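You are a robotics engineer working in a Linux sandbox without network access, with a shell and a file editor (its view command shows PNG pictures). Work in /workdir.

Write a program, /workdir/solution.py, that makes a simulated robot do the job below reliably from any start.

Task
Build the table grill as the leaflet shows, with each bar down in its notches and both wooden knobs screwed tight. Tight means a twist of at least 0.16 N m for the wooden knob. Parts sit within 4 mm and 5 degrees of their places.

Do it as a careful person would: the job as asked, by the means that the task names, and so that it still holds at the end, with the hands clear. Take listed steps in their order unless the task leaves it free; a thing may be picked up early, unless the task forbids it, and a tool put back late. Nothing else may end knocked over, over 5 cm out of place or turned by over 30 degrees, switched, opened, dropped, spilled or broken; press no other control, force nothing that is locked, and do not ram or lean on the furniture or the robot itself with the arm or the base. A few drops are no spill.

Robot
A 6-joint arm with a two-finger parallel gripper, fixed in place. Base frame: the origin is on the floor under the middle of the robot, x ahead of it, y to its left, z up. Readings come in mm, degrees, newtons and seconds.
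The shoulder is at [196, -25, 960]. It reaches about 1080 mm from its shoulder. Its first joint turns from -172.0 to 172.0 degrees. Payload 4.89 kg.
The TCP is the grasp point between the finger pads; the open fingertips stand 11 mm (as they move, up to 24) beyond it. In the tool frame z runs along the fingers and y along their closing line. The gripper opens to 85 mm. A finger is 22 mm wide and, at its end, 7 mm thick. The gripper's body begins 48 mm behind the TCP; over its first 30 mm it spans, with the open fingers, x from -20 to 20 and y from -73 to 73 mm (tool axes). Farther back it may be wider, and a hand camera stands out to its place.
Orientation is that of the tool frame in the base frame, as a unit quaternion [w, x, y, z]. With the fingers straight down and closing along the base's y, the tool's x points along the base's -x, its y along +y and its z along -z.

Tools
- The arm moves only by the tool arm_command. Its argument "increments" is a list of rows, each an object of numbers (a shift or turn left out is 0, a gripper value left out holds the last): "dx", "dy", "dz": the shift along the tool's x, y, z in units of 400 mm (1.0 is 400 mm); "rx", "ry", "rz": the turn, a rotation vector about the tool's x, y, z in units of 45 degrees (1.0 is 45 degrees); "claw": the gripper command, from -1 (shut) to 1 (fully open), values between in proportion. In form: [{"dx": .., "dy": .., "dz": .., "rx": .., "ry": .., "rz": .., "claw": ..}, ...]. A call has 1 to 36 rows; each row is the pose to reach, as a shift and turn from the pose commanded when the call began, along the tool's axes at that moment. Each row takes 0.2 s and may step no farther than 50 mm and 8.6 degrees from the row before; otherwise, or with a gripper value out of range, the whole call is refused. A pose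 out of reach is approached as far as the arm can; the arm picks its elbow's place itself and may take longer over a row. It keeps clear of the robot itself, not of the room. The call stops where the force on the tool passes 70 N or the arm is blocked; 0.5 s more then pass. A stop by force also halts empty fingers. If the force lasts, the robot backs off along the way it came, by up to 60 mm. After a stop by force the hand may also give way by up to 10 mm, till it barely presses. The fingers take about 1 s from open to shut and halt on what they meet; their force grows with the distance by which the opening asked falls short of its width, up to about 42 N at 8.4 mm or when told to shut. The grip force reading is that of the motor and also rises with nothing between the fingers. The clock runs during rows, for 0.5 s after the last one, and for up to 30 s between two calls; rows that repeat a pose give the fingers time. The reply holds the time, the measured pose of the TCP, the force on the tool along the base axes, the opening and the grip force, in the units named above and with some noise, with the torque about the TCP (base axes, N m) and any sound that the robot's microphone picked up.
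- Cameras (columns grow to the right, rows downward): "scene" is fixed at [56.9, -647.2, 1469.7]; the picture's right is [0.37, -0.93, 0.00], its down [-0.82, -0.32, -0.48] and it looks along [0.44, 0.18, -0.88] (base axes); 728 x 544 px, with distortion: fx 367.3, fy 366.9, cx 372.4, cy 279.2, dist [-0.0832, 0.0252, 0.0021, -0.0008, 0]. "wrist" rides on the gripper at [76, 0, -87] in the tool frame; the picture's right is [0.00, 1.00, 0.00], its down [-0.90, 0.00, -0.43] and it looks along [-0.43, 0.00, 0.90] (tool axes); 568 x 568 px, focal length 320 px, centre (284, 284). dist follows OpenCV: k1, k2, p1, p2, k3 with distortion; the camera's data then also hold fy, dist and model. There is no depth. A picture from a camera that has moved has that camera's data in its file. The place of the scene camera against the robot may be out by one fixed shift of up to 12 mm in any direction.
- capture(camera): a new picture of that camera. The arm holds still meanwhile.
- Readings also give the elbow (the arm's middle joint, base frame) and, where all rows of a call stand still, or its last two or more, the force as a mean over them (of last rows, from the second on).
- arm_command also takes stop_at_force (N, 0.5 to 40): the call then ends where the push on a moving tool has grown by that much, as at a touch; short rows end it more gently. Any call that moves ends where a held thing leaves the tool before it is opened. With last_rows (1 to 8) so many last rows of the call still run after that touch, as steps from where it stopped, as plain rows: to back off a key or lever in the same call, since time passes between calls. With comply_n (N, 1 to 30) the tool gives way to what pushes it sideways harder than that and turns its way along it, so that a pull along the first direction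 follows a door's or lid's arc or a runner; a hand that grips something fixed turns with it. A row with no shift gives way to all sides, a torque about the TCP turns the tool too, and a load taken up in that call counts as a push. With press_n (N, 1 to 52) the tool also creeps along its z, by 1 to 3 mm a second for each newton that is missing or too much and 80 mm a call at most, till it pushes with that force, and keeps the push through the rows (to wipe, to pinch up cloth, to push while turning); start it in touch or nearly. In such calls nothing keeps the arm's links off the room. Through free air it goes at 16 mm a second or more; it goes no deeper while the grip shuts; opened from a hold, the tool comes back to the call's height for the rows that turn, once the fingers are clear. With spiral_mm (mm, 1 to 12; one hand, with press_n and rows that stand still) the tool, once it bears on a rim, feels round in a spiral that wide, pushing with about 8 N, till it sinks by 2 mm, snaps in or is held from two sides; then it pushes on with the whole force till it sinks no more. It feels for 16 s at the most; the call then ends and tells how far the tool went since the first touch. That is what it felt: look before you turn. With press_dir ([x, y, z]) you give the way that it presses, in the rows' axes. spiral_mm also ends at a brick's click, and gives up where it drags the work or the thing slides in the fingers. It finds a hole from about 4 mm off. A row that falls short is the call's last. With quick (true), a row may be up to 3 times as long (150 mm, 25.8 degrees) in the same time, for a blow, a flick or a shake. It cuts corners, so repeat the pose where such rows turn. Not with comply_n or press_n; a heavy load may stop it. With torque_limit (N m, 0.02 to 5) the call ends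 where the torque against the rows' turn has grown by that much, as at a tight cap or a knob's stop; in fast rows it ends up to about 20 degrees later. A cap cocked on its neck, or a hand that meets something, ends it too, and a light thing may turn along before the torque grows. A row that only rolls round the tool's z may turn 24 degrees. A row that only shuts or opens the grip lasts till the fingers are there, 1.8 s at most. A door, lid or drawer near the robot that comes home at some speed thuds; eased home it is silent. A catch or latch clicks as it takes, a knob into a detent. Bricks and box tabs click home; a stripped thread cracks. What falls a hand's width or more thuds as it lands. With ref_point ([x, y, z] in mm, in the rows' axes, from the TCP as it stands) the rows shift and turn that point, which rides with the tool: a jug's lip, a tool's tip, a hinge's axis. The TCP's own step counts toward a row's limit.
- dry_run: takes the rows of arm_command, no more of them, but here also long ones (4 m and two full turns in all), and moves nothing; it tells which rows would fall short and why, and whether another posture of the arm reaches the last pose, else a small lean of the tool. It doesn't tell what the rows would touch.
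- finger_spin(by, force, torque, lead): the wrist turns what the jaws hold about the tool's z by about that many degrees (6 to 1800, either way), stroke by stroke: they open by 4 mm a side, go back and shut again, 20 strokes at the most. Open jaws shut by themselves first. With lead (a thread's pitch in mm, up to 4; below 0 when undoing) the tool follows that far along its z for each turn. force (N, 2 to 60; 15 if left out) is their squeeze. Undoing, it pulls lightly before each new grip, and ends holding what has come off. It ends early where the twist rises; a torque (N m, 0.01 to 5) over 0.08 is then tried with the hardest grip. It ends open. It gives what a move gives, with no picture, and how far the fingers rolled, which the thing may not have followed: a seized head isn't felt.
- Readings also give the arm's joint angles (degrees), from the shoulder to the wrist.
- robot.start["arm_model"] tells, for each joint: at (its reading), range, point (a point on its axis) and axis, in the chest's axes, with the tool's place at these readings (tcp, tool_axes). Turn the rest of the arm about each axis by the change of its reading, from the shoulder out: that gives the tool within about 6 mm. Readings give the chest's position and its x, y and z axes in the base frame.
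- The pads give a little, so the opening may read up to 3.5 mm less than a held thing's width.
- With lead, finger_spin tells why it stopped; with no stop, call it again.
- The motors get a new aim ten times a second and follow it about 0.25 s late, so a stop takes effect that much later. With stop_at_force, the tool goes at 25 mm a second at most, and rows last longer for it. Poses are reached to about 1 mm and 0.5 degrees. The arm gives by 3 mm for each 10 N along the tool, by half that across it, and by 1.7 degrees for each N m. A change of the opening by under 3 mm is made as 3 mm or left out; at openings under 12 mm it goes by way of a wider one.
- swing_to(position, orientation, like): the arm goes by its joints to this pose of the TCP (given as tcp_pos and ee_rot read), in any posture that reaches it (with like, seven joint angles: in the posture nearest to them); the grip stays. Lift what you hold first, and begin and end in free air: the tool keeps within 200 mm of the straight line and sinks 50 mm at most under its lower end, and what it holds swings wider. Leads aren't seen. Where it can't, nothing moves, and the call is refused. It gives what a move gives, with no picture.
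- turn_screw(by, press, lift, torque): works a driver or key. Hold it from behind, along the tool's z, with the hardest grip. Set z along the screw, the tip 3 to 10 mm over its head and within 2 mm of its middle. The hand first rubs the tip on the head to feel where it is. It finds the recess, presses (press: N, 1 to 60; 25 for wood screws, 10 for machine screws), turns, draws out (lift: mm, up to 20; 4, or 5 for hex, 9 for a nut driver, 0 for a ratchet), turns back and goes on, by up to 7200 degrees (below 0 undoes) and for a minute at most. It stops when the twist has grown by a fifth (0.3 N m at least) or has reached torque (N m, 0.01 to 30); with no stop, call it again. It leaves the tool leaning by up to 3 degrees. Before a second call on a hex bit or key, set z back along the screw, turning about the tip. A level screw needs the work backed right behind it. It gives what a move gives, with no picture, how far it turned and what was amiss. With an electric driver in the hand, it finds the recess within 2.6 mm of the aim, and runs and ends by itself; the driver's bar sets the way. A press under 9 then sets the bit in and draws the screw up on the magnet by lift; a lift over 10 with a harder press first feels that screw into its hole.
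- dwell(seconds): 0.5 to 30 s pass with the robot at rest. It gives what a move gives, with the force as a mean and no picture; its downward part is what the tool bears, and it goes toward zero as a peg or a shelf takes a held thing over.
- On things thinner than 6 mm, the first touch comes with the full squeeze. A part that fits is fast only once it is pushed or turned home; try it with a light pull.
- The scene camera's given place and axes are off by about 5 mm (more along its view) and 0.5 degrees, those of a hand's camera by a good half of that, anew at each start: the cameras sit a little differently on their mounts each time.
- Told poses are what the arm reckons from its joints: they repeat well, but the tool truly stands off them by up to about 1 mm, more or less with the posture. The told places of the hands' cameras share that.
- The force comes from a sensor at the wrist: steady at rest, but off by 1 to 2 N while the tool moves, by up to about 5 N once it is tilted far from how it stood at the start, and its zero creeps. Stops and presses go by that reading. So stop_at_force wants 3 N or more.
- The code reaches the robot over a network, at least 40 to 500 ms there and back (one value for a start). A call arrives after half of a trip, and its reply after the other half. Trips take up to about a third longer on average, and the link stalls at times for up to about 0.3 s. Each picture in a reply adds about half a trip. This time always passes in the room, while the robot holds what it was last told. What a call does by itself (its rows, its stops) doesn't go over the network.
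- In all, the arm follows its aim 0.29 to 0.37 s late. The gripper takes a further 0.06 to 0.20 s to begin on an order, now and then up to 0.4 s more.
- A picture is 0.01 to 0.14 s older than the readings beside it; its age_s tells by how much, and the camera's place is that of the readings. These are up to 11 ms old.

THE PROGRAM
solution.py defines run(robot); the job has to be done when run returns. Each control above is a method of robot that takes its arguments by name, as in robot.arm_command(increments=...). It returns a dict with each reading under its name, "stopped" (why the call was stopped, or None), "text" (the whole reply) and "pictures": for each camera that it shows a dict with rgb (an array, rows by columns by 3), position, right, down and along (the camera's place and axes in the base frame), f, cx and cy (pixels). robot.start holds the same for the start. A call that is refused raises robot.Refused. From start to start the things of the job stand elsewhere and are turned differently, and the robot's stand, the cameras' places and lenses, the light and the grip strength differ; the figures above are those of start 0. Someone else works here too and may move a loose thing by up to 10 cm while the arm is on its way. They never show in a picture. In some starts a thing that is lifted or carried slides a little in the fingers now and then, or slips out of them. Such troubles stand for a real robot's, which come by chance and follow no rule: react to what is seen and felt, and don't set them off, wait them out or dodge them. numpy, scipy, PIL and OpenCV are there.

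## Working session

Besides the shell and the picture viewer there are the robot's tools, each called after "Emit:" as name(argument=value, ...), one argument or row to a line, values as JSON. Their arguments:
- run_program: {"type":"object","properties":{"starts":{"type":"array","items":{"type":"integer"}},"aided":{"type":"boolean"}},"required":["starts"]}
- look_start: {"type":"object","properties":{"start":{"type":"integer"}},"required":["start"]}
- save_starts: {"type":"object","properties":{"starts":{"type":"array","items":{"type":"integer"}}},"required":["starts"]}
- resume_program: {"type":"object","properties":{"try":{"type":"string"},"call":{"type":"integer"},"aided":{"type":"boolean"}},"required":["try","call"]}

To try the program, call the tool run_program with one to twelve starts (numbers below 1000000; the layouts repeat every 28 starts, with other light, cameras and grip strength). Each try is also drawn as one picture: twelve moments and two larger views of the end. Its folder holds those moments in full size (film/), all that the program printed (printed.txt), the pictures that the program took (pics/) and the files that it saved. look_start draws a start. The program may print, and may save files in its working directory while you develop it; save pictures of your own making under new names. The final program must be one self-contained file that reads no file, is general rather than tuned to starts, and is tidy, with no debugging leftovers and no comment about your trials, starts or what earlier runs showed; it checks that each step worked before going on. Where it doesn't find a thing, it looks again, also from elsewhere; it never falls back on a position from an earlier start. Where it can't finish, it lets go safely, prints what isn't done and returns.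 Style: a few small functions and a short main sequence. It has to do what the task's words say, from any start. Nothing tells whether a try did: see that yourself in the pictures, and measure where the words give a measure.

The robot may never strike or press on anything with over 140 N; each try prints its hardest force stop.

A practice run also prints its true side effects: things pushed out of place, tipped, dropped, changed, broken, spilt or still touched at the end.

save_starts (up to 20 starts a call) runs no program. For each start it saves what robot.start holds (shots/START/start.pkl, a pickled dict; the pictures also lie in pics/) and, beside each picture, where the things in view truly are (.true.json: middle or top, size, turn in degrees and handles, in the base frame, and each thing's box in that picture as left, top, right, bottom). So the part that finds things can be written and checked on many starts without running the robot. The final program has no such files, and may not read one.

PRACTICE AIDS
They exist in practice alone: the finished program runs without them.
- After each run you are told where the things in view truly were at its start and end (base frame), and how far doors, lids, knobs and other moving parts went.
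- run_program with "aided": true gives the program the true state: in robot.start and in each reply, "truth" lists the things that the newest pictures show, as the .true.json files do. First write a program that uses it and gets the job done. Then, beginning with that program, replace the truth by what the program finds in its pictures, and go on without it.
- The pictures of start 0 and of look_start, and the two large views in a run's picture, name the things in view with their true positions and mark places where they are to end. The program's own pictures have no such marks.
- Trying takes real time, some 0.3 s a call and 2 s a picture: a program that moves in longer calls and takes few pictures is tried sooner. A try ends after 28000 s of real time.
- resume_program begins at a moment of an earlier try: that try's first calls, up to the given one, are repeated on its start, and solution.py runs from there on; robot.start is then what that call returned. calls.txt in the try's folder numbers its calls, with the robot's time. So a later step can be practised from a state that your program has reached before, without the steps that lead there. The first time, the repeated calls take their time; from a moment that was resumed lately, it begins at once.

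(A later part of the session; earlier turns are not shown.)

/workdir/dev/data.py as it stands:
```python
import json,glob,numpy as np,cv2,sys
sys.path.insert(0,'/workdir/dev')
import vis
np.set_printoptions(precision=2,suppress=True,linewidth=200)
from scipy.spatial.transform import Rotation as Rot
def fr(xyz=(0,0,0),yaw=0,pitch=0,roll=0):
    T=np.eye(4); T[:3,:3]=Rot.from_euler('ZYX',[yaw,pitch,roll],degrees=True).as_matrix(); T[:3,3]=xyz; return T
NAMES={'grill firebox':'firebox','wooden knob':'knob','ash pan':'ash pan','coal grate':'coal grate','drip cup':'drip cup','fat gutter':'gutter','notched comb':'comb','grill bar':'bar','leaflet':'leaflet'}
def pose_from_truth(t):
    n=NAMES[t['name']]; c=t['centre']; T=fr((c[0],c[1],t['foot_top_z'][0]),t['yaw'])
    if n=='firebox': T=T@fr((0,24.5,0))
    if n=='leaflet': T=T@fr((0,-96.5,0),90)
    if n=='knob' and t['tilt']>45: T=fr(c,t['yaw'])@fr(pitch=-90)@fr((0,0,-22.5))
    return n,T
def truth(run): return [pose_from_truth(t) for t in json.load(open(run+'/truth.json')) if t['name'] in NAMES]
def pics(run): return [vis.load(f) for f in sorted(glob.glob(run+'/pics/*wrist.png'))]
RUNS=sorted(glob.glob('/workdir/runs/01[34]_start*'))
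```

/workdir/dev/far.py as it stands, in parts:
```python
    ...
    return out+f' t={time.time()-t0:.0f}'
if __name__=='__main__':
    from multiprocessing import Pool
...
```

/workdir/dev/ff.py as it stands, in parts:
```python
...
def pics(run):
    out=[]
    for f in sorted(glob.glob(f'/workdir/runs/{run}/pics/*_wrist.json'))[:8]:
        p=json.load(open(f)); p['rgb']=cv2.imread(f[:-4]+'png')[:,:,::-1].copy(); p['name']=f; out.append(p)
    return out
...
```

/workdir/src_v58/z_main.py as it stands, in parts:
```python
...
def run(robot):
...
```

Emit:
run_program(
  starts=[1038,1039,1040,1041,1042,1043,1044,1045,1046,1047],
)

```text
start 1038: the program ran to its end; ended at 504 s after 101 calls; force stops 0; side effects: none; picture: runs/058_start1038/film.png
truly, at the start (base frame, mm): grill firebox middle [880.0, 50.0, 793.0], turned -90.0 degrees; ash pan middle [772.0, 366.0, 759.0], turned 90.0 degrees; coal grate middle [995.0, 420.0, 760.0], turned -14.0 degrees; notched comb middle [685.0, 45.0, 781.0], turned -94.0 degrees; notched comb middle [723.0, 43.0, 781.0], turned -94.0 degrees; grill bar middle [931.0, -174.0, 791.0], turned -94.0 degrees; grill bar middle [928.0, -212.0, 791.0], turned -94.0 degrees; grill bar middle [926.0, -250.0, 791.0], turned -94.0 degrees; grill bar middle [924.0, -288.0, 791.0], turned -94.0 degrees; grill bar middle [921.0, -326.0, 791.0], turned -94.0 degrees; grill bar middle [919.0, -363.0, 791.0], turned -94.0 degrees; drip cup middle [762.0, -178.0, 765.0], turned 147.0 degrees; fat gutter middle [669.0, -231.0, 759.0], turned -87.0 degrees; wooden knob middle [780.0, -328.0, 766.0], turned 27.0 degrees; wooden knob middle [804.0, -458.0, 766.0], turned -60.0 degrees; comb stand middle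 [704.0, 44.0, 758.0], turned -94.0 degrees
truly, at the end (base frame, mm): grill firebox middle [880.0, 50.0, 793.0], turned -90.0 degrees; ash pan middle [772.0, 366.0, 759.0], turned 90.0 degrees; coal grate middle [995.0, 420.0, 760.0], turned -14.0 degrees; notched comb middle [685.0, 45.0, 781.0], turned -94.0 degrees; notched comb middle [723.0, 43.0, 781.0], turned -94.0 degrees; grill bar middle [931.0, -174.0, 791.0], turned -94.0 degrees; grill bar middle [928.0, -212.0, 791.0], turned -94.0 degrees; grill bar middle [926.0, -250.0, 791.0], turned -94.0 degrees; grill bar middle [924.0, -288.0, 791.0], turned -94.0 degrees; grill bar middle [921.0, -326.0, 791.0], turned -94.0 degrees; grill bar middle [919.0, -363.0, 791.0], turned -94.0 degrees; drip cup middle [762.0, -178.0, 765.0], turned 147.0 degrees; fat gutter middle [669.0, -231.0, 759.0], turned -87.0 degrees; wooden knob middle [814.0, -245.0, 766.0], turned 133.0 degrees; wooden knob middle [904.0, 208.0, 839.0], turned -89.0 degrees; bar rack middle [925.0, -269.0, 775.0], turned -94.0 degrees
Setback: the knob has moved
Setback: no knob could be found and grasped
Setback: no knob could be found and grasped
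Setback: no knob could be found and grasped
Setback: no knob could be found and grasped
Setback: no knob could be found and grasped
Setback: no knob could be found and grasped
Setback: no knob could be found and grasped
Not built in: knob, ash pan, coal grate, drip cup, gutter, comb, comb, bar, bar, bar, bar, bar, bar

start 1039: the program ran to its end; ended at 1280 s after 417 calls; force stops 0; side effects: none; picture: runs/058_start1039/film.png
truly, at the start (base frame, mm): grill firebox middle [859.0, 145.0, 793.0], turned -85.0 degrees; ash pan middle [721.0, 452.0, 759.0], turned -89.0 degrees; coal grate middle [902.0, 506.0, 760.0], turned -91.0 degrees; notched comb middle [621.0, 182.0, 781.0], turned -89.0 degrees; notched comb middle [659.0, 183.0, 781.0], turned -89.0 degrees; grill bar middle [856.0, -82.0, 791.0], turned -89.0 degrees; grill bar middle [857.0, -120.0, 791.0], turned -89.0 degrees; grill bar middle [858.0, -158.0, 791.0], turned -89.0 degrees; grill bar middle [859.0, -196.0, 791.0], turned -89.0 degrees; grill bar middle [860.0, -234.0, 791.0], turned -89.0 degrees; grill bar middle [861.0, -272.0, 791.0], turned -89.0 degrees; drip cup middle [812.0, -364.0, 765.0], turned 44.0 degrees; fat gutter middle [639.0, -153.0, 759.0], turned -96.0 degrees; wooden knob middle [727.0, -326.0, 766.0], turned -14.0 degrees; wooden knob middle [708.0, -98.0, 766.0], turned 115.0 degrees; bar rack middle [858.0, -177.0, 775.0], turned -89.0 degrees
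truly, at the end (base frame, mm): grill firebox middle [858.0, 145.0, 793.0], turned -85.0 degrees; ash pan middle [883.0, 147.0, 791.0], turned -85.0 degrees; coal grate middle [882.0, 147.0, 813.0], turned -85.0 degrees; notched comb middle [932.0, 153.0, 840.0], turned 95.0 degrees; notched comb middle [833.0, 144.0, 834.0], turned 95.0 degrees; grill bar middle [873.0, 243.0, 853.0], turned 95.0 degrees; grill bar middle [877.0, 205.0, 853.0], turned -85.0 degrees; grill bar middle [880.0, 167.0, 853.0], turned -85.0 degrees; grill bar middle [883.0, 129.0, 853.0], turned -85.0 degrees; grill bar middle [887.0, 91.0, 853.0], turned -85.0 degrees; grill bar middle [891.0, 53.0, 853.0], turned -85.0 degrees; drip cup middle [786.0, 139.0, 793.0], turned 90.0 degrees; fat gutter middle [785.0, 139.0, 827.0], turned -85.0 degrees; wooden knob middle [897.0, -10.0, 839.0], turned -94.0 degrees; wooden knob middle [868.0, 305.0, 839.0], turned -64.0 degrees; comb stand middle [640.0, 182.0, 758.0], turned -89.0 degrees
Setback: the coal grate has moved
The grill is built.

start 1040: the program ran to its end; ended at 1205 s after 369 calls; force stops 0; side effects: none; picture: runs/058_start1040/film.png
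truly, at the start (base frame, mm): grill firebox middle [771.0, 219.0, 793.0], turned 76.0 degrees; ash pan middle [607.0, 540.0, 759.0], turned -89.0 degrees; coal grate middle [823.0, 543.0, 760.0], turned -165.0 degrees; notched comb middle [546.0, 277.0, 781.0], turned -105.0 degrees; notched comb middle [583.0, 267.0, 781.0], turned -105.0 degrees; grill bar middle [792.0, -33.0, 791.0], turned -85.0 degrees; grill bar middle [795.0, -70.0, 791.0], turned -85.0 degrees; grill bar middle [798.0, -108.0, 791.0], turned -85.0 degrees; grill bar middle [801.0, -146.0, 791.0], turned -85.0 degrees; grill bar middle [805.0, -184.0, 791.0], turned -85.0 degrees; grill bar middle [808.0, -222.0, 791.0], turned -85.0 degrees; drip cup middle [594.0, -140.0, 765.0], turned 176.0 degrees; fat gutter middle [524.0, -59.0, 759.0], turned 84.0 degrees; wooden knob middle [604.0, -38.0, 766.0], turned -138.0 degrees; wooden knob middle [599.0, -213.0, 766.0], turned 131.0 degrees
truly, at the end (base frame, mm): grill firebox middle [771.0, 219.0, 793.0], turned 76.0 degrees; ash pan middle [747.0, 225.0, 791.0], turned -104.0 degrees; coal grate middle [699.0, 372.0, 814.0], turned -129.0 degrees; notched comb middle [545.0, 277.0, 781.0], turned -104.0 degrees; notched comb middle [582.0, 267.0, 781.0], turned -104.0 degrees; grill bar middle [792.0, -33.0, 791.0], turned -85.0 degrees; grill bar middle [795.0, -70.0, 791.0], turned -85.0 degrees; grill bar middle [798.0, -108.0, 791.0], turned -85.0 degrees; grill bar middle [801.0, -146.0, 791.0], turned -85.0 degrees; grill bar middle [805.0, -184.0, 791.0], turned -85.0 degrees; grill bar middle [808.0, -222.0, 791.0], turned -85.0 degrees; drip cup middle [594.0, -140.0, 765.0], turned 176.0 degrees; fat gutter middle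 [524.0, -59.0, 759.0], turned 84.0 degrees; wooden knob middle [709.0, 72.0, 839.0], turned 60.0 degrees; wooden knob middle [786.0, 378.0, 839.0], turned -158.0 degrees; comb stand middle [563.0, 272.0, 758.0], turned -104.0 degrees
Setback: the knob has moved
Setback: the hand was stopped, or lost its load, as it rose
Setback: the hand was stopped, or lost its load, on its way
Setback: no coal grate could be found and grasped
Setback: no coal grate could be found and grasped
Setback: no coal grate could be found and grasped
Setback: no coal grate could be found and grasped
Setback: no coal grate could be found and grasped
Not built in: coal grate, drip cup, gutter, comb, comb, bar, bar, bar, bar, bar, bar

start 1041: the program ran to its end; ended at 1143 s after 381 calls; force stops 0; side effects: none; picture: runs/058_start1041/film.png
truly, at the start (base frame, mm): grill firebox middle [789.0, 195.0, 793.0], turned -91.0 degrees; ash pan middle [704.0, 575.0, 759.0], turned 78.0 degrees; coal grate middle [896.0, 568.0, 760.0], turned -75.0 degrees; notched comb middle [597.0, 247.0, 781.0], turned -77.0 degrees; notched comb middle [634.0, 255.0, 781.0], turned -77.0 degrees; grill bar middle [908.0, -69.0, 791.0], turned -93.0 degrees; grill bar middle [906.0, -107.0, 791.0], turned -93.0 degrees; grill bar middle [904.0, -145.0, 791.0], turned -93.0 degrees; grill bar middle [902.0, -183.0, 791.0], turned -93.0 degrees; grill bar middle [900.0, -221.0, 791.0], turned -93.0 degrees; grill bar middle [899.0, -259.0, 791.0], turned -93.0 degrees; fat gutter middle [629.0, -63.0, 759.0], turned -108.0 degrees; wooden knob middle [596.0, -244.0, 766.0], turned 130.0 degrees; wooden knob middle [680.0, -219.0, 766.0], turned 161.0 degrees; comb stand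 middle [615.0, 251.0, 758.0], turned -77.0 degrees
truly, at the end (base frame, mm): grill firebox middle [789.0, 195.0, 793.0], turned -91.0 degrees; ash pan middle [813.0, 195.0, 791.0], turned 89.0 degrees; coal grate middle [813.0, 195.0, 813.0], turned -91.0 degrees; notched comb middle [864.0, 195.0, 839.0], turned 89.0 degrees; notched comb middle [764.0, 196.0, 834.0], turned 89.0 degrees; grill bar middle [814.0, 290.0, 853.0], turned -91.0 degrees; grill bar middle [814.0, 252.0, 853.0], turned -91.0 degrees; grill bar middle [813.0, 214.0, 853.0], turned -91.0 degrees; grill bar middle [813.0, 176.0, 853.0], turned -91.0 degrees; grill bar middle [812.0, 138.0, 853.0], turned -91.0 degrees; grill bar middle [811.0, 100.0, 853.0], turned -91.0 degrees; drip cup middle [716.0, 196.0, 793.0], turned 93.0 degrees; fat gutter middle [717.0, 197.0, 827.0], turned 89.0 degrees; wooden knob middle [811.0, 37.0, 839.0], turned -129.0 degrees; wooden knob middle [816.0, 353.0, 839.0], turned 136.0 degrees; comb stand middle [615.0, 251.0, 758.0], turned -78.0 degrees
The grill is built.

start 1042: the program ran to its end; ended at 1222 s after 395 calls; force stops 0; side effects: none; picture: runs/058_start1042/film.png
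truly, at the start (base frame, mm): grill firebox middle [832.0, 201.0, 793.0], turned -79.0 degrees; ash pan middle [642.0, 584.0, 759.0], turned -65.0 degrees; coal grate middle [886.0, 563.0, 760.0], turned 16.0 degrees; notched comb middle [604.0, 231.0, 781.0], turned -100.0 degrees; notched comb middle [641.0, 224.0, 781.0], turned -100.0 degrees; grill bar middle [810.0, -35.0, 791.0], turned -90.0 degrees; grill bar middle [810.0, -73.0, 791.0], turned -90.0 degrees; grill bar middle [810.0, -111.0, 791.0], turned -90.0 degrees; grill bar middle [810.0, -149.0, 791.0], turned -90.0 degrees; grill bar middle [810.0, -187.0, 791.0], turned -90.0 degrees; grill bar middle [810.0, -225.0, 791.0], turned -90.0 degrees; drip cup middle [649.0, 6.0, 765.0], turned 149.0 degrees; fat gutter middle [590.0, -121.0, 759.0], turned -86.0 degrees; wooden knob middle [662.0, -130.0, 772.0], turned -108.0 degrees; wooden knob middle [713.0, -345.0, 766.0], turned 19.0 degrees; comb stand middle [622.0, 227.0, 758.0], turned -100.0 degrees
truly, at the end (base frame, mm): grill firebox middle [831.0, 202.0, 793.0], turned -79.0 degrees; ash pan middle [855.0, 207.0, 791.0], turned -79.0 degrees; coal grate middle [855.0, 207.0, 813.0], turned -79.0 degrees; notched comb middle [904.0, 216.0, 839.0], turned 101.0 degrees; notched comb middle [806.0, 197.0, 834.0], turned 101.0 degrees; grill bar middle [837.0, 300.0, 853.0], turned -79.0 degrees; grill bar middle [844.0, 263.0, 853.0], turned -79.0 degrees; grill bar middle [850.0, 225.0, 853.0], turned -79.0 degrees; grill bar middle [858.0, 188.0, 853.0], turned -79.0 degrees; grill bar middle [866.0, 151.0, 853.0], turned -79.0 degrees; grill bar middle [872.0, 113.0, 853.0], turned -79.0 degrees; drip cup middle [761.0,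 188.0, 793.0], turned 171.0 degrees; fat gutter middle [760.0, 188.0, 827.0], turned -79.0 degrees; wooden knob middle [885.0, 51.0, 839.0], turned -88.0 degrees; wooden knob middle [826.0, 361.0, 839.0], turned -62.0 degrees; comb stand middle [622.0, 227.0, 758.0], turned -100.0 degrees
The grill is built.

start 1043: the program ran to its end; ended at 1270 s after 401 calls; force stops 0; side effects: none; picture: runs/058_start1043/film.png
truly, at the start (base frame, mm): grill firebox middle [908.0, 142.0, 793.0], turned -90.0 degrees; ash pan middle [724.0, 468.0, 759.0], turned -89.0 degrees; coal grate middle [936.0, 461.0, 760.0], turned -90.0 degrees; notched comb middle [723.0, 153.0, 781.0], turned -90.0 degrees; notched comb middle [761.0, 154.0, 781.0], turned -90.0 degrees; grill bar middle [945.0, -85.0, 791.0], turned -90.0 degrees; grill bar middle [945.0, -123.0, 791.0], turned -90.0 degrees; grill bar middle [945.0, -161.0, 791.0], turned -90.0 degrees; grill bar middle [945.0, -199.0, 791.0], turned -90.0 degrees; grill bar middle [945.0, -237.0, 791.0], turned -90.0 degrees; grill bar middle [945.0, -275.0, 791.0], turned -90.0 degrees; drip cup middle [775.0, -81.0, 765.0], turned -85.0 degrees; fat gutter middle [693.0, -170.0, 759.0], turned -90.0 degrees; wooden knob middle [772.0, -235.0, 766.0], turned -2.0 degrees; wooden knob middle [699.0, -13.0, 766.0], turned -67.0 degrees
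truly, at the end (base frame, mm): grill firebox middle [887.0, 132.0, 793.0], turned -83.0 degrees; ash pan middle [911.0, 135.0, 791.0], turned -83.0 degrees; coal grate middle [912.0, 136.0, 813.0], turned -83.0 degrees; notched comb middle [961.0, 142.0, 839.0], turned 97.0 degrees; notched comb middle [862.0, 130.0, 834.0], turned -83.0 degrees; grill bar middle [899.0, 230.0, 853.0], turned -83.0 degrees; grill bar middle [904.0, 192.0, 853.0], turned -83.0 degrees; grill bar middle [908.0, 154.0, 853.0], turned -83.0 degrees; grill bar middle [913.0, 117.0, 853.0], turned -83.0 degrees; grill bar middle [917.0, 79.0, 853.0], turned -83.0 degrees; grill bar middle [922.0, 41.0, 853.0], turned -83.0 degrees; drip cup middle [816.0, 124.0, 793.0], turned -63.0 degrees; fat gutter middle [815.0, 124.0, 827.0], turned -83.0 degrees; wooden knob middle [930.0, -22.0, 839.0], turned -91.0 degrees; wooden knob middle [893.0, 292.0, 839.0], turned 156.0 degrees; comb stand middle [742.0, 153.0, 758.0], turned -90.0 degrees
The grill is built.

start 1044: the program ran to its end; ended at 1133 s after 390 calls; force stops 0; side effects: none; picture: runs/058_start1044/film.png
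truly, at the start (base frame, mm): grill firebox middle [846.0, 207.0, 793.0], turned -99.0 degrees; ash pan middle [637.0, 521.0, 759.0], turned -96.0 degrees; coal grate middle [800.0, 545.0, 760.0], turned -88.0 degrees; notched comb middle [608.0, 203.0, 781.0], turned -94.0 degrees; notched comb middle [646.0, 201.0, 781.0], turned -94.0 degrees; grill bar middle [877.0, -57.0, 791.0], turned -93.0 degrees; grill bar middle [875.0, -95.0, 791.0], turned -93.0 degrees; grill bar middle [873.0, -133.0, 791.0], turned -93.0 degrees; grill bar middle [871.0, -171.0, 791.0], turned -93.0 degrees; grill bar middle [869.0, -209.0, 791.0], turned -93.0 degrees; grill bar middle [867.0, -247.0, 791.0], turned -93.0 degrees; drip cup middle [667.0, -284.0, 765.0], turned 149.0 degrees; fat gutter middle [595.0, -120.0, 759.0], turned -90.0 degrees; wooden knob middle [640.0, 31.0, 766.0], turned 141.0 degrees; wooden knob middle [712.0, -174.0, 766.0], turned 82.0 degrees; bar rack middle [872.0, -152.0, 775.0], turned -93.0 degrees
truly, at the end (base frame, mm): grill firebox middle [845.0, 202.0, 793.0], turned -93.0 degrees; ash pan middle [870.0, 201.0, 791.0], turned -94.0 degrees; coal grate middle [870.0, 201.0, 813.0], turned -94.0 degrees; notched comb middle [920.0, 198.0, 839.0], turned -93.0 degrees; notched comb middle [820.0, 203.0, 834.0], turned -93.0 degrees; grill bar middle [875.0, 295.0, 853.0], turned -93.0 degrees; grill bar middle [873.0, 258.0, 853.0], turned -93.0 degrees; grill bar middle [870.0, 220.0, 853.0], turned -93.0 degrees; grill bar middle [869.0, 182.0, 853.0], turned -93.0 degrees; grill bar middle [866.0, 144.0, 853.0], turned -93.0 degrees; grill bar middle [864.0, 106.0, 853.0], turned -93.0 degrees; drip cup middle [773.0, 206.0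, 793.0], turned 178.0 degrees; fat gutter middle [773.0, 206.0, 827.0], turned 86.0 degrees; wooden knob middle [879.0, 358.0, 839.0], turned -152.0 degrees; wooden knob middle [861.0, 43.0, 839.0], turned -133.0 degrees; comb stand middle [627.0, 202.0, 758.0], turned -94.0 degrees
The grill is built.

start 1045: the program ran to its end; ended at 1207 s after 384 calls; force stops 0; side effects: none; picture: runs/058_start1045/film.png
truly, at the start (base frame, mm): grill firebox middle [838.0, 168.0, 793.0], turned -97.0 degrees; ash pan middle [661.0, 493.0, 759.0], turned -86.0 degrees; coal grate middle [893.0, 523.0, 760.0], turned 79.0 degrees; notched comb middle [572.0, 141.0, 781.0], turned -88.0 degrees; notched comb middle [610.0, 143.0, 781.0], turned -88.0 degrees; grill bar middle [822.0, -83.0, 791.0], turned -78.0 degrees; grill bar middle [830.0, -120.0, 791.0], turned -78.0 degrees; grill bar middle [838.0, -157.0, 791.0], turned -78.0 degrees; grill bar middle [845.0, -194.0, 791.0], turned -78.0 degrees; grill bar middle [853.0, -231.0, 791.0], turned -78.0 degrees; grill bar middle [861.0, -269.0, 791.0], turned -78.0 degrees; drip cup middle [661.0, 24.0, 765.0], turned 1.0 degrees; fat gutter middle [586.0, -179.0, 759.0], turned -86.0 degrees; wooden knob middle [682.0, -328.0, 766.0], turned 108.0 degrees; wooden knob middle [802.0, -384.0, 766.0], turned -2.0 degrees; bar rack middle [842.0, -176.0, 775.0], turned -78.0 degrees
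truly, at the end (base frame, mm): grill firebox middle [837.0, 168.0, 793.0], turned -97.0 degrees; ash pan middle [862.0, 166.0, 791.0], turned -97.0 degrees; coal grate middle [862.0, 166.0, 813.0], turned 83.0 degrees; notched comb middle [912.0, 160.0, 839.0], turned 83.0 degrees; notched comb middle [813.0, 171.0, 834.0], turned 83.0 degrees; grill bar middle [872.0, 260.0, 853.0], turned 83.0 degrees; grill bar middle [868.0, 222.0, 853.0], turned -97.0 degrees; grill bar middle [863.0, 185.0, 853.0], turned -97.0 degrees; grill bar middle [859.0, 147.0, 853.0], turned -97.0 degrees; grill bar middle [854.0, 109.0, 853.0], turned -97.0 degrees; grill bar middle [850.0, 71.0, 853.0], turned -97.0 degrees; drip cup middle [765.0, 177.0, 793.0], turned 1.0 degrees; fat gutter middle [766.0, 176.0, 827.0], turned 83.0 degrees; wooden knob middle [881.0, 322.0, 839.0], turned -158.0 degrees; wooden knob middle [843.0, 8.0, 839.0], turned -97.0 degrees; comb stand middle [591.0, 142.0, 758.0], turned -88.0 degrees
The grill is built.

start 1046: the program ran to its end; ended at 1286 s after 399 calls; force stops 0; side effects: none; picture: runs/058_start1046/film.png
truly, at the start (base frame, mm): grill firebox middle [731.0, 100.0, 793.0], turned -90.0 degrees; ash pan middle [618.0, 436.0, 759.0], turned 122.0 degrees; coal grate middle [834.0, 425.0, 760.0], turned -76.0 degrees; notched comb middle [530.0, 166.0, 781.0], turned -83.0 degrees; notched comb middle [568.0, 170.0, 781.0], turned -83.0 degrees; grill bar middle [758.0, -126.0, 791.0], turned -92.0 degrees; grill bar middle [757.0, -164.0, 791.0], turned -92.0 degrees; grill bar middle [756.0, -202.0, 791.0], turned -92.0 degrees; grill bar middle [755.0, -240.0, 791.0], turned -92.0 degrees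; grill bar middle [753.0, -278.0, 791.0], turned -92.0 degrees; grill bar middle [752.0, -316.0, 791.0], turned -92.0 degrees; drip cup middle [560.0, -19.0, 765.0], turned -170.0 degrees; fat gutter middle [553.0, -234.0, 759.0], turned 87.0 degrees; wooden knob middle [907.0, -313.0, 766.0], turned 136.0 degrees; wooden knob middle [619.0, -129.0, 766.0], turned 63.0 degrees; comb stand middle [549.0, 168.0, 758.0], turned -83.0 degrees
truly, at the end (base frame, mm): grill firebox middle [726.0, 98.0, 793.0], turned -92.0 degrees; ash pan middle [750.0, 97.0, 791.0], turned 89.0 degrees; coal grate middle [751.0, 96.0, 813.0], turned -92.0 degrees; notched comb middle [800.0, 95.0, 839.0], turned -93.0 degrees; notched comb middle [700.0, 99.0, 834.0], turned -92.0 degrees; grill bar middle [754.0, 192.0, 853.0], turned -93.0 degrees; grill bar middle [752.0, 154.0, 853.0], turned -93.0 degrees; grill bar middle [751.0, 116.0, 853.0], turned -93.0 degrees; grill bar middle [749.0, 78.0, 853.0], turned -93.0 degrees; grill bar middle [748.0, 40.0, 853.0], turned -93.0 degrees; grill bar middle [745.0, 2.0, 853.0], turned -93.0 degrees; drip cup middle [653.0, 101.0, 793.0], turned -144.0 degrees; fat gutter middle [653.0, 100.0, 827.0], turned 87.0 degrees; wooden knob middle [744.0, -61.0, 839.0], turned 147.0 degrees; wooden knob middle [757.0, 254.0, 839.0], turned 135.0 degrees; comb stand middle [549.0, 168.0, 758.0], turned -83.0 degrees
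The grill is built.

start 1047: the program ran to its end; ended at 1394 s after 430 calls; force stops 0; side effects: none; picture: runs/058_start1047/film.png
truly, at the start (base frame, mm): grill firebox middle [829.0, 157.0, 793.0], turned -90.0 degrees; ash pan middle [698.0, 515.0, 759.0], turned -85.0 degrees; coal grate middle [915.0, 489.0, 760.0], turned 64.0 degrees; notched comb middle [652.0, 55.0, 781.0], turned -79.0 degrees; notched comb middle [689.0, 62.0, 781.0], turned -79.0 degrees; grill bar middle [919.0, -91.0, 791.0], turned -105.0 degrees; grill bar middle [909.0, -128.0, 791.0], turned -105.0 degrees; grill bar middle [898.0, -164.0, 791.0], turned -105.0 degrees; grill bar middle [888.0, -201.0, 791.0], turned -105.0 degrees; grill bar middle [878.0, -238.0, 791.0], turned -105.0 degrees; grill bar middle [868.0, -274.0, 791.0], turned -105.0 degrees; drip cup middle [736.0, -193.0, 765.0], turned 169.0 degrees; fat gutter middle [629.0, -209.0, 759.0], turned 93.0 degrees; wooden knob middle [855.0, -361.0, 766.0], turned -159.0 degrees
truly, at the end (base frame, mm): grill firebox middle [828.0, 156.0, 793.0], turned -90.0 degrees; ash pan middle [853.0, 157.0, 791.0], turned -90.0 degrees; coal grate middle [853.0, 156.0, 813.0], turned 90.0 degrees; notched comb middle [903.0, 156.0, 839.0], turned 90.0 degrees; notched comb middle [803.0, 156.0, 834.0], turned 90.0 degrees; grill bar middle [851.0, 251.0, 853.0], turned -90.0 degrees; grill bar middle [852.0, 213.0, 853.0], turned -90.0 degrees; grill bar middle [852.0, 175.0, 853.0], turned -90.0 degrees; grill bar middle [852.0, 137.0, 853.0], turned -90.0 degrees; grill bar middle [853.0, 99.0, 853.0], turned -90.0 degrees; grill bar middle [853.0, 61.0, 853.0], turned -90.0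 degrees; drip cup middle [756.0, 156.0, 793.0], turned -164.0 degrees; fat gutter middle [755.0, 155.0, 827.0], turned -90.0 degrees; wooden knob middle [852.0, 314.0, 839.0], turned -53.0 degrees; wooden knob middle [854.0, -2.0, 839.0], turned 107.0 degrees; comb stand middle [672.0, 58.0, 758.0], turned -80.0 degrees
Setback: the hand was stopped, or lost its load, as it rose
The grill is built.
```

View /workdir/runs/058_start1038/film.png

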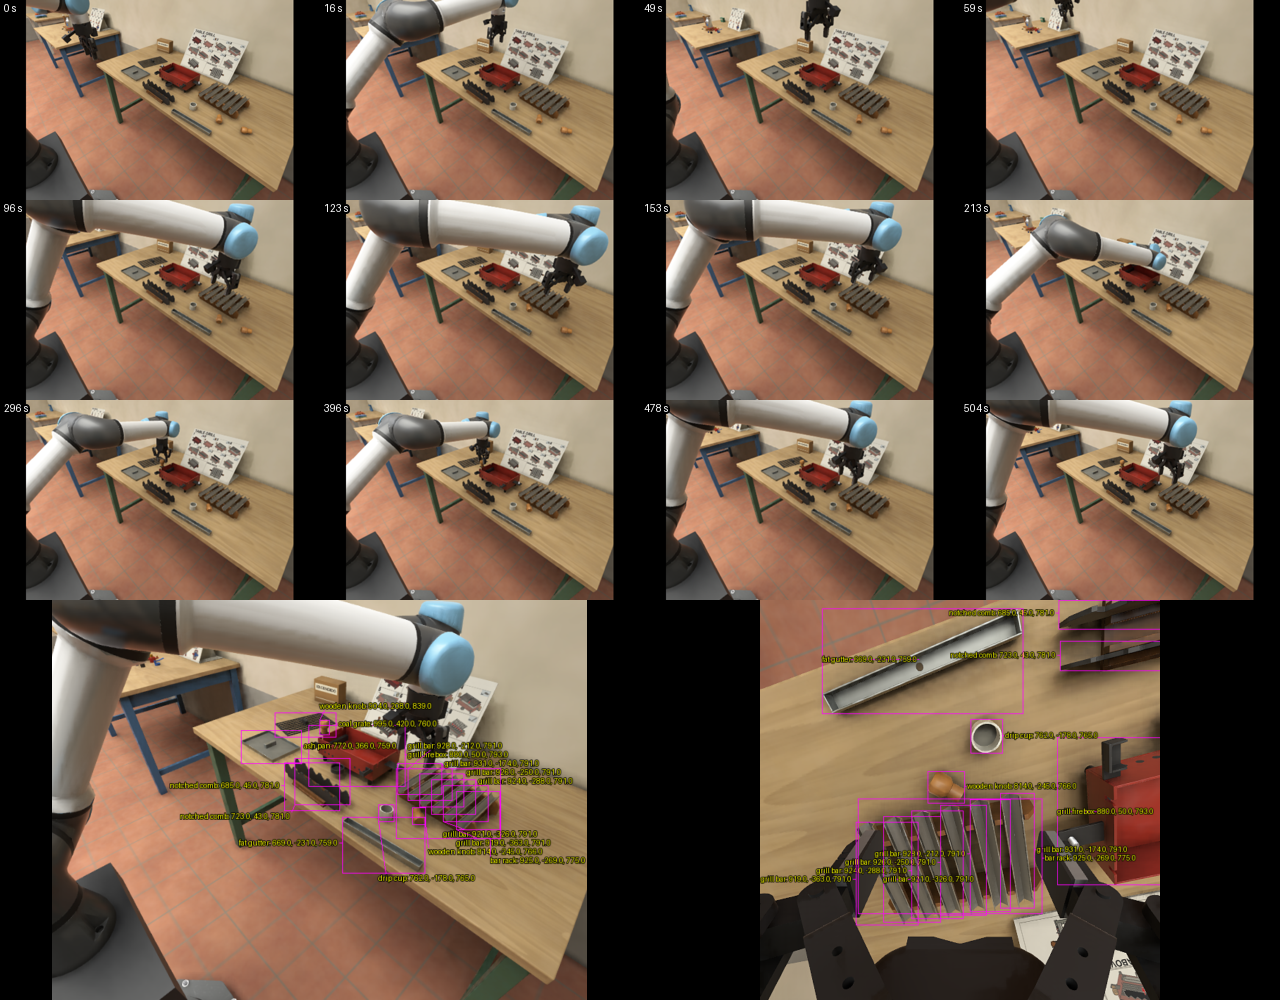

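View /workdir/runs/058_start1040/film.png

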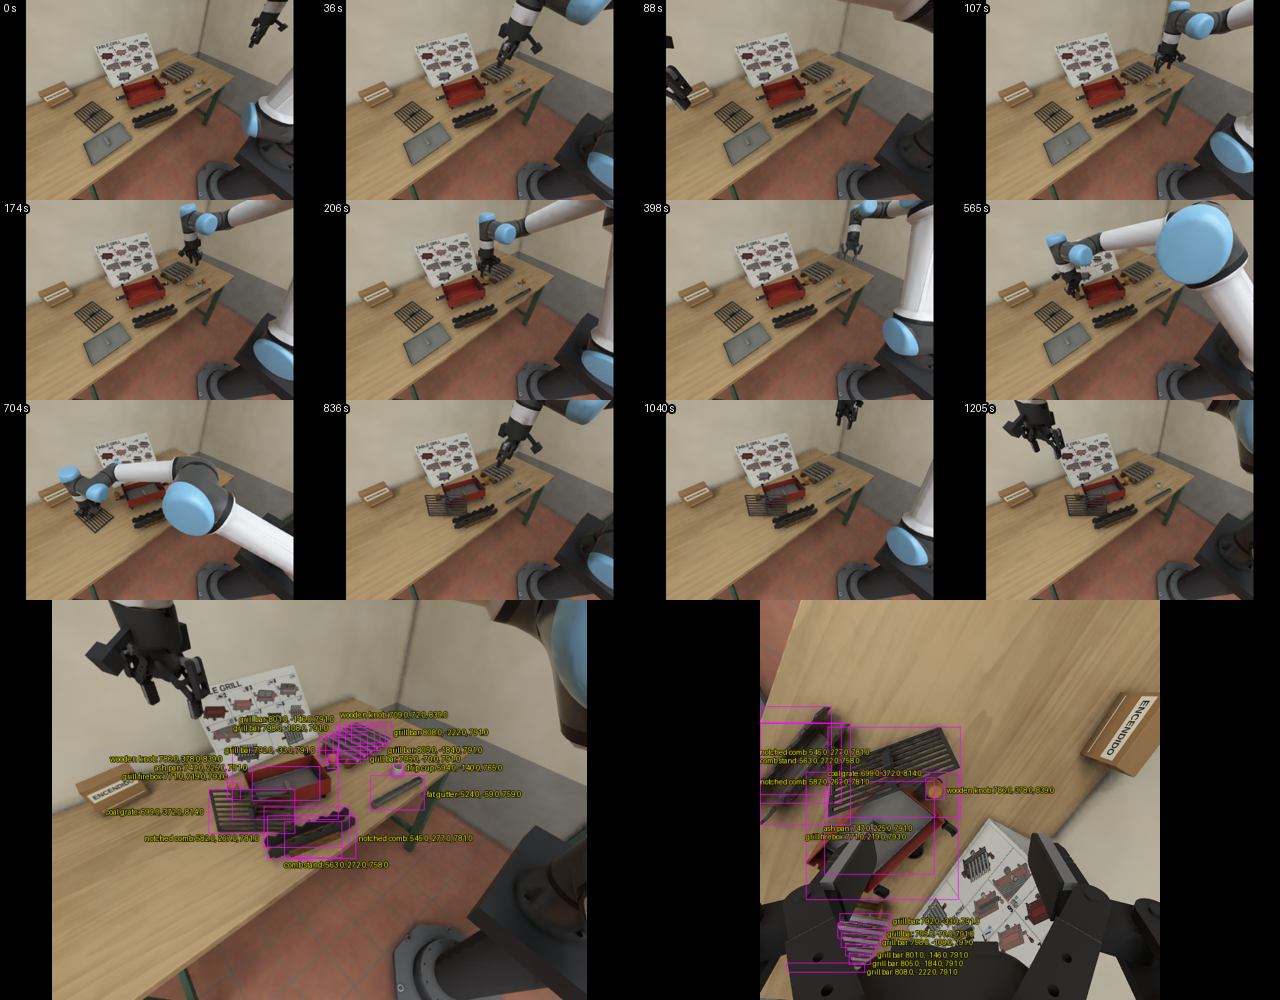

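```bash
cd /workdir; cat /tmp/look.py; ls runs/058_start1040 runs/058_start1040/film; sed -n 150,175p runs/058_start1040/calls.txt | cut -c1-200
```

```text
import sys,glob,json,cv2,numpy as np
def caps(run):
    c=[int(l.split()[0]) for l in open(f'runs/{run}/calls.txt') if 'capture' in l]
    fs=sorted(glob.glob(f'runs/{run}/pics/*_wrist.json'),key=lambda f:int(f.split('/')[-1].split('_')[0]))[1:]
    return list(zip(c,fs))
def tile(f,txt,n=400):
    im=cv2.resize(cv2.imread(f[:-5]+'.png'),(n,n),interpolation=cv2.INTER_AREA); cv2.putText(im,txt,(5,18),0,.6,(0,255,255),2); return im
rows=[]
M=dict(caps('051_start1012')); rows.append([tile(M[k],f'1012 call {k}') for k in (148,151,154,174)])
for s in (1011,1014,1016,1019):
    C=caps(f'051_start{s}'); P=[json.load(open(f)) for _,f in C]
    # three looks in a row at one spot, from turned sides
    def aim(p): return np.array(p['position'])+300*np.array(p['along'])
    for i in range(14,len(C)-2):
        if all(np.linalg.norm(aim(P[i])-aim(P[i+k]))<6 for k in (1,2)) and C[i+2][0]-C[i][0]<8: print(s,C[i][0],aim(P[i]).round())
cv2.imwrite('t.png',np.vstack([np.hstack(r) for r in rows]))
T=[]
for s,ks in ((1011,(45,51,97)),(1014,(196,)),(1016,(226,)),(1019,(63,115,128,146))):
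    C=caps(f'051_start{s}')
    for k in ks:
        i=[c for c,_ in C].index(k); T+=[tile(C[j][1],f'{s} call {C[j][0]}',280) for j in (i-1,i+1)]
cv2.imwrite('t.png',np.vstack([np.hstack(T[i:i+6]) for i in (0,6,12)]))
runs/058_start1040:
calls.txt
film
film.png
pics
printed.txt
solution.py

runs/058_start1040/film:
00_0s.png
01_36s.png
02_88s.png
03_107s.png
04_174s.png
05_206s.png
06_398s.png
07_565s.png
08_704s.png
09_836s.png
10_1040s.png
11_1205s.png
150 704.0 s arm_command
151 705.5 s arm_command
152 707.8 s arm_command
153 710.1 s arm_command
154 711.4 s arm_command
155 714.9 s arm_command
156 715.0 s capture
157 718.8 s arm_command
158 718.9 s capture
159 724.6 s arm_command
160 724.7 s capture
161 737.6 s arm_command
162 737.6 s capture
163 741.8 s arm_command
164 741.9 s capture
165 744.2 s arm_command
166 744.3 s capture
167 746.7 s arm_command
168 746.8 s capture
169 749.1 s arm_command
170 749.2 s capture
171 751.5 s arm_command
172 751.6 s capture
173 754.0 s arm_command
174 754.0 s capture
175 756.2 s arm_command
```

```bash
cd /workdir; cat > dev/pk.py <<'E'
# tiles of wrist pictures: pk.py run call call ...
import sys,glob,json,cv2,numpy as np
def caps(run):
    c=[int(l.split()[0]) for l in open(f'/workdir/runs/{run}/calls.txt') if 'capture' in l]
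    fs=sorted(glob.glob(f'/workdir/runs/{run}/pics/*_wrist.json'),key=lambda f:int(f.split('/')[-1].split('_')[0]))[1:]
    return dict(zip(c,fs))
def tile(f,txt,n=400):
    im=cv2.resize(cv2.imread(f[:-5]+'.png'),(n,n),interpolation=cv2.INTER_AREA); cv2.putText(im,txt,(5,18),0,.6,(0,255,255),2); return im
if __name__=='__main__':
    T=[]; run=None
    for a in sys.argv[1:]:
        if 'start' in a: run=a; M=caps(run); continue
        k=min(c for c in M if c>=int(a)); T.append(tile(M[k],f'{run[9:]} {k}',420))
    T+=[T[0]*0]*(-len(T)%3)
    cv2.imwrite('/workdir/t.png',np.vstack([np.hstack(T[i:i+3]) for i in range(0,len(T),3)]))
E
python dev/pk.py 058_start1040 156 158 160 058_start1038 32 34 36; cat dev/inject.py; cat dev/drops.py | head -50; cat dev/lib.py
```

```text
# ---- dev: deliberate drops.  DROPS: name -> list per take of None or (height, roll, shift towards firebox)
def _inject(DROPS, first, last=99):
    global take, get_bearings
    old, gb = take, get_bearings
    STEPS[:] = [STEPS[i] for i in first] if isinstance(first, list) else STEPS[first:last]
    def get_bearings(b):
        gb(b); draw_firebox(b)
    def take(b, t, g, T):
        plan = DROPS.get(t.name, [])
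        d = plan.pop(0) if plan and not getattr(t, 'dropped', 0) else None
        if d is None: return old(b, t, g, T)
        t.dropped = 1; arm = b.arm; h, roll, out = d; rng = np.random.default_rng(int(abs(b.box.pose[0, 3]) * 1000))
        grab(b, t, g, T); P = arm.aim @ t.grip
        side = P[:3, int(t.name != 'bar')] * (1, 1, 0)
        ref = b.loose('rack')[0].pose if t.name == 'bar' else b.box.pose
        sgn = np.sign(side @ (ref - P)[:3, 3]) * (-1 if t.name == 'bar' else 1)
        opts = [frame(side * sgn * out + (0, 0, h)) @ rolled(t.name, P, a) for a in (roll, -roll)]
        Q = max(opts, key=lambda Q: Q[:3, 2] @ side * sgn) @ inv(t.grip)
        arm.move(raised(arm.aim, max(h, 70))); arm.move(raised(Q, max(70 - h, 0))); arm.move(Q)
        arm.follow([Q, Q], g.width + 30); arm.move(backed(Q, 40)); arm.move(raised(arm.aim, 40)); arm.grip(0); _b('DROPPED')
        raise Mishap('dropped on purpose')
def _run(robot):
    b=Bench(robot); get_bearings(b); arm=b.arm; rng=np.random.default_rng(int(abs(b.box.pose[0,3])*1000)); out=[]
    for name in ('drip cup','knob','gutter','comb','bar','bar','comb'):
        try:
            free_hand(b); L=in_order(b,name)
            if not L: continue
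            t=L[0] if name!='bar' or not any(o[0]=='bar' for o in out) else max(L,key=lambda t:norm((t.pose-out[-1][1])[:2,3]))
            if not sight(b,t): continue
            G=[g for g in GRASPS[name] if g.cost<SHALLOW][:18]
            if name=='bar':
                draw_out(b,t,{g:(0,) for g in G}); b.rise(); sight(b,t)
            W=ways(name,[t.pose],b.obstacles(t),b.level,G)
            if not W: continue
            g,T,_=best_way(W,W); grab(b,t,g,T); h=rng.uniform(40,150)
            P=raised(arm.aim,h)@frame(pitch=rng.uniform(-5,5),roll=rng.uniform(-8,8)); arm.move(P)
            arm.follow([raised(P,20),raised(P,40)],g.width+20); b.held=None; t.pose=t.source; b.rise()
            ks=[]
            for turn in (0,-80,80): b.look_at(t.source,turn); ks.append(_S.n)
            tr=_truth(name,t.source); _b(f'\n{name} h{h:.0f} {ks} '+_true(name,t.source)); out.append((name,t.source,ks,b.things.index(t))); b.things.remove(t)
            _pickle.dump(out,open('drops.pkl','wb'))
        except Mishap: pass
import sys,time; sys.path.insert(0,'/workdir/dev')
from data import *
import glob as _g
exec('\n'.join(open(f).read() for f in sorted(_g.glob('/workdir/src/[a-y]_*.py'))))
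CAM=np.array([[0,-.903,-.43,76],[1,0,0,0],[0,-.43,.903,-87.5],[0,0,0,1]])
def mkview(p,width=85,mount=np.eye(4)):
    v=View(p,CAM,mount,width); v.name=p['name']; return v
def overlay(view,items,scale=2,crop=True,pad=15):
    im=cv2.resize((255*(view.rgb[:,:,::-1]/255.)**.7).astype(np.uint8),None,fx=scale,fy=scale,interpolation=cv2.INTER_CUBIC); U=[]
    for k,(sh,T) in enumerate(items):
        pr=view.outline(sh,T,[])
        if not pr.shape[1]: continue
        u=view.pixels(apply(T,pr[0])); U.append(u)
        for p in (u+.5)*scale-.5: cv2.circle(im,(int(p[0]*16),int(p[1]*16)),14,[(0,255,0),(255,80,0),(255,0,255),(0,255,255)][k%4],-1,cv2.LINE_AA,4)
    if not crop or not U: return im
    U=np.vstack(U); a=np.maximum((U.min(0)-pad)*scale,0).astype(int); b=((U.max(0)+pad)*scale).astype(int)
    return im[a[1]:b[1],a[0]:b[0]]
```

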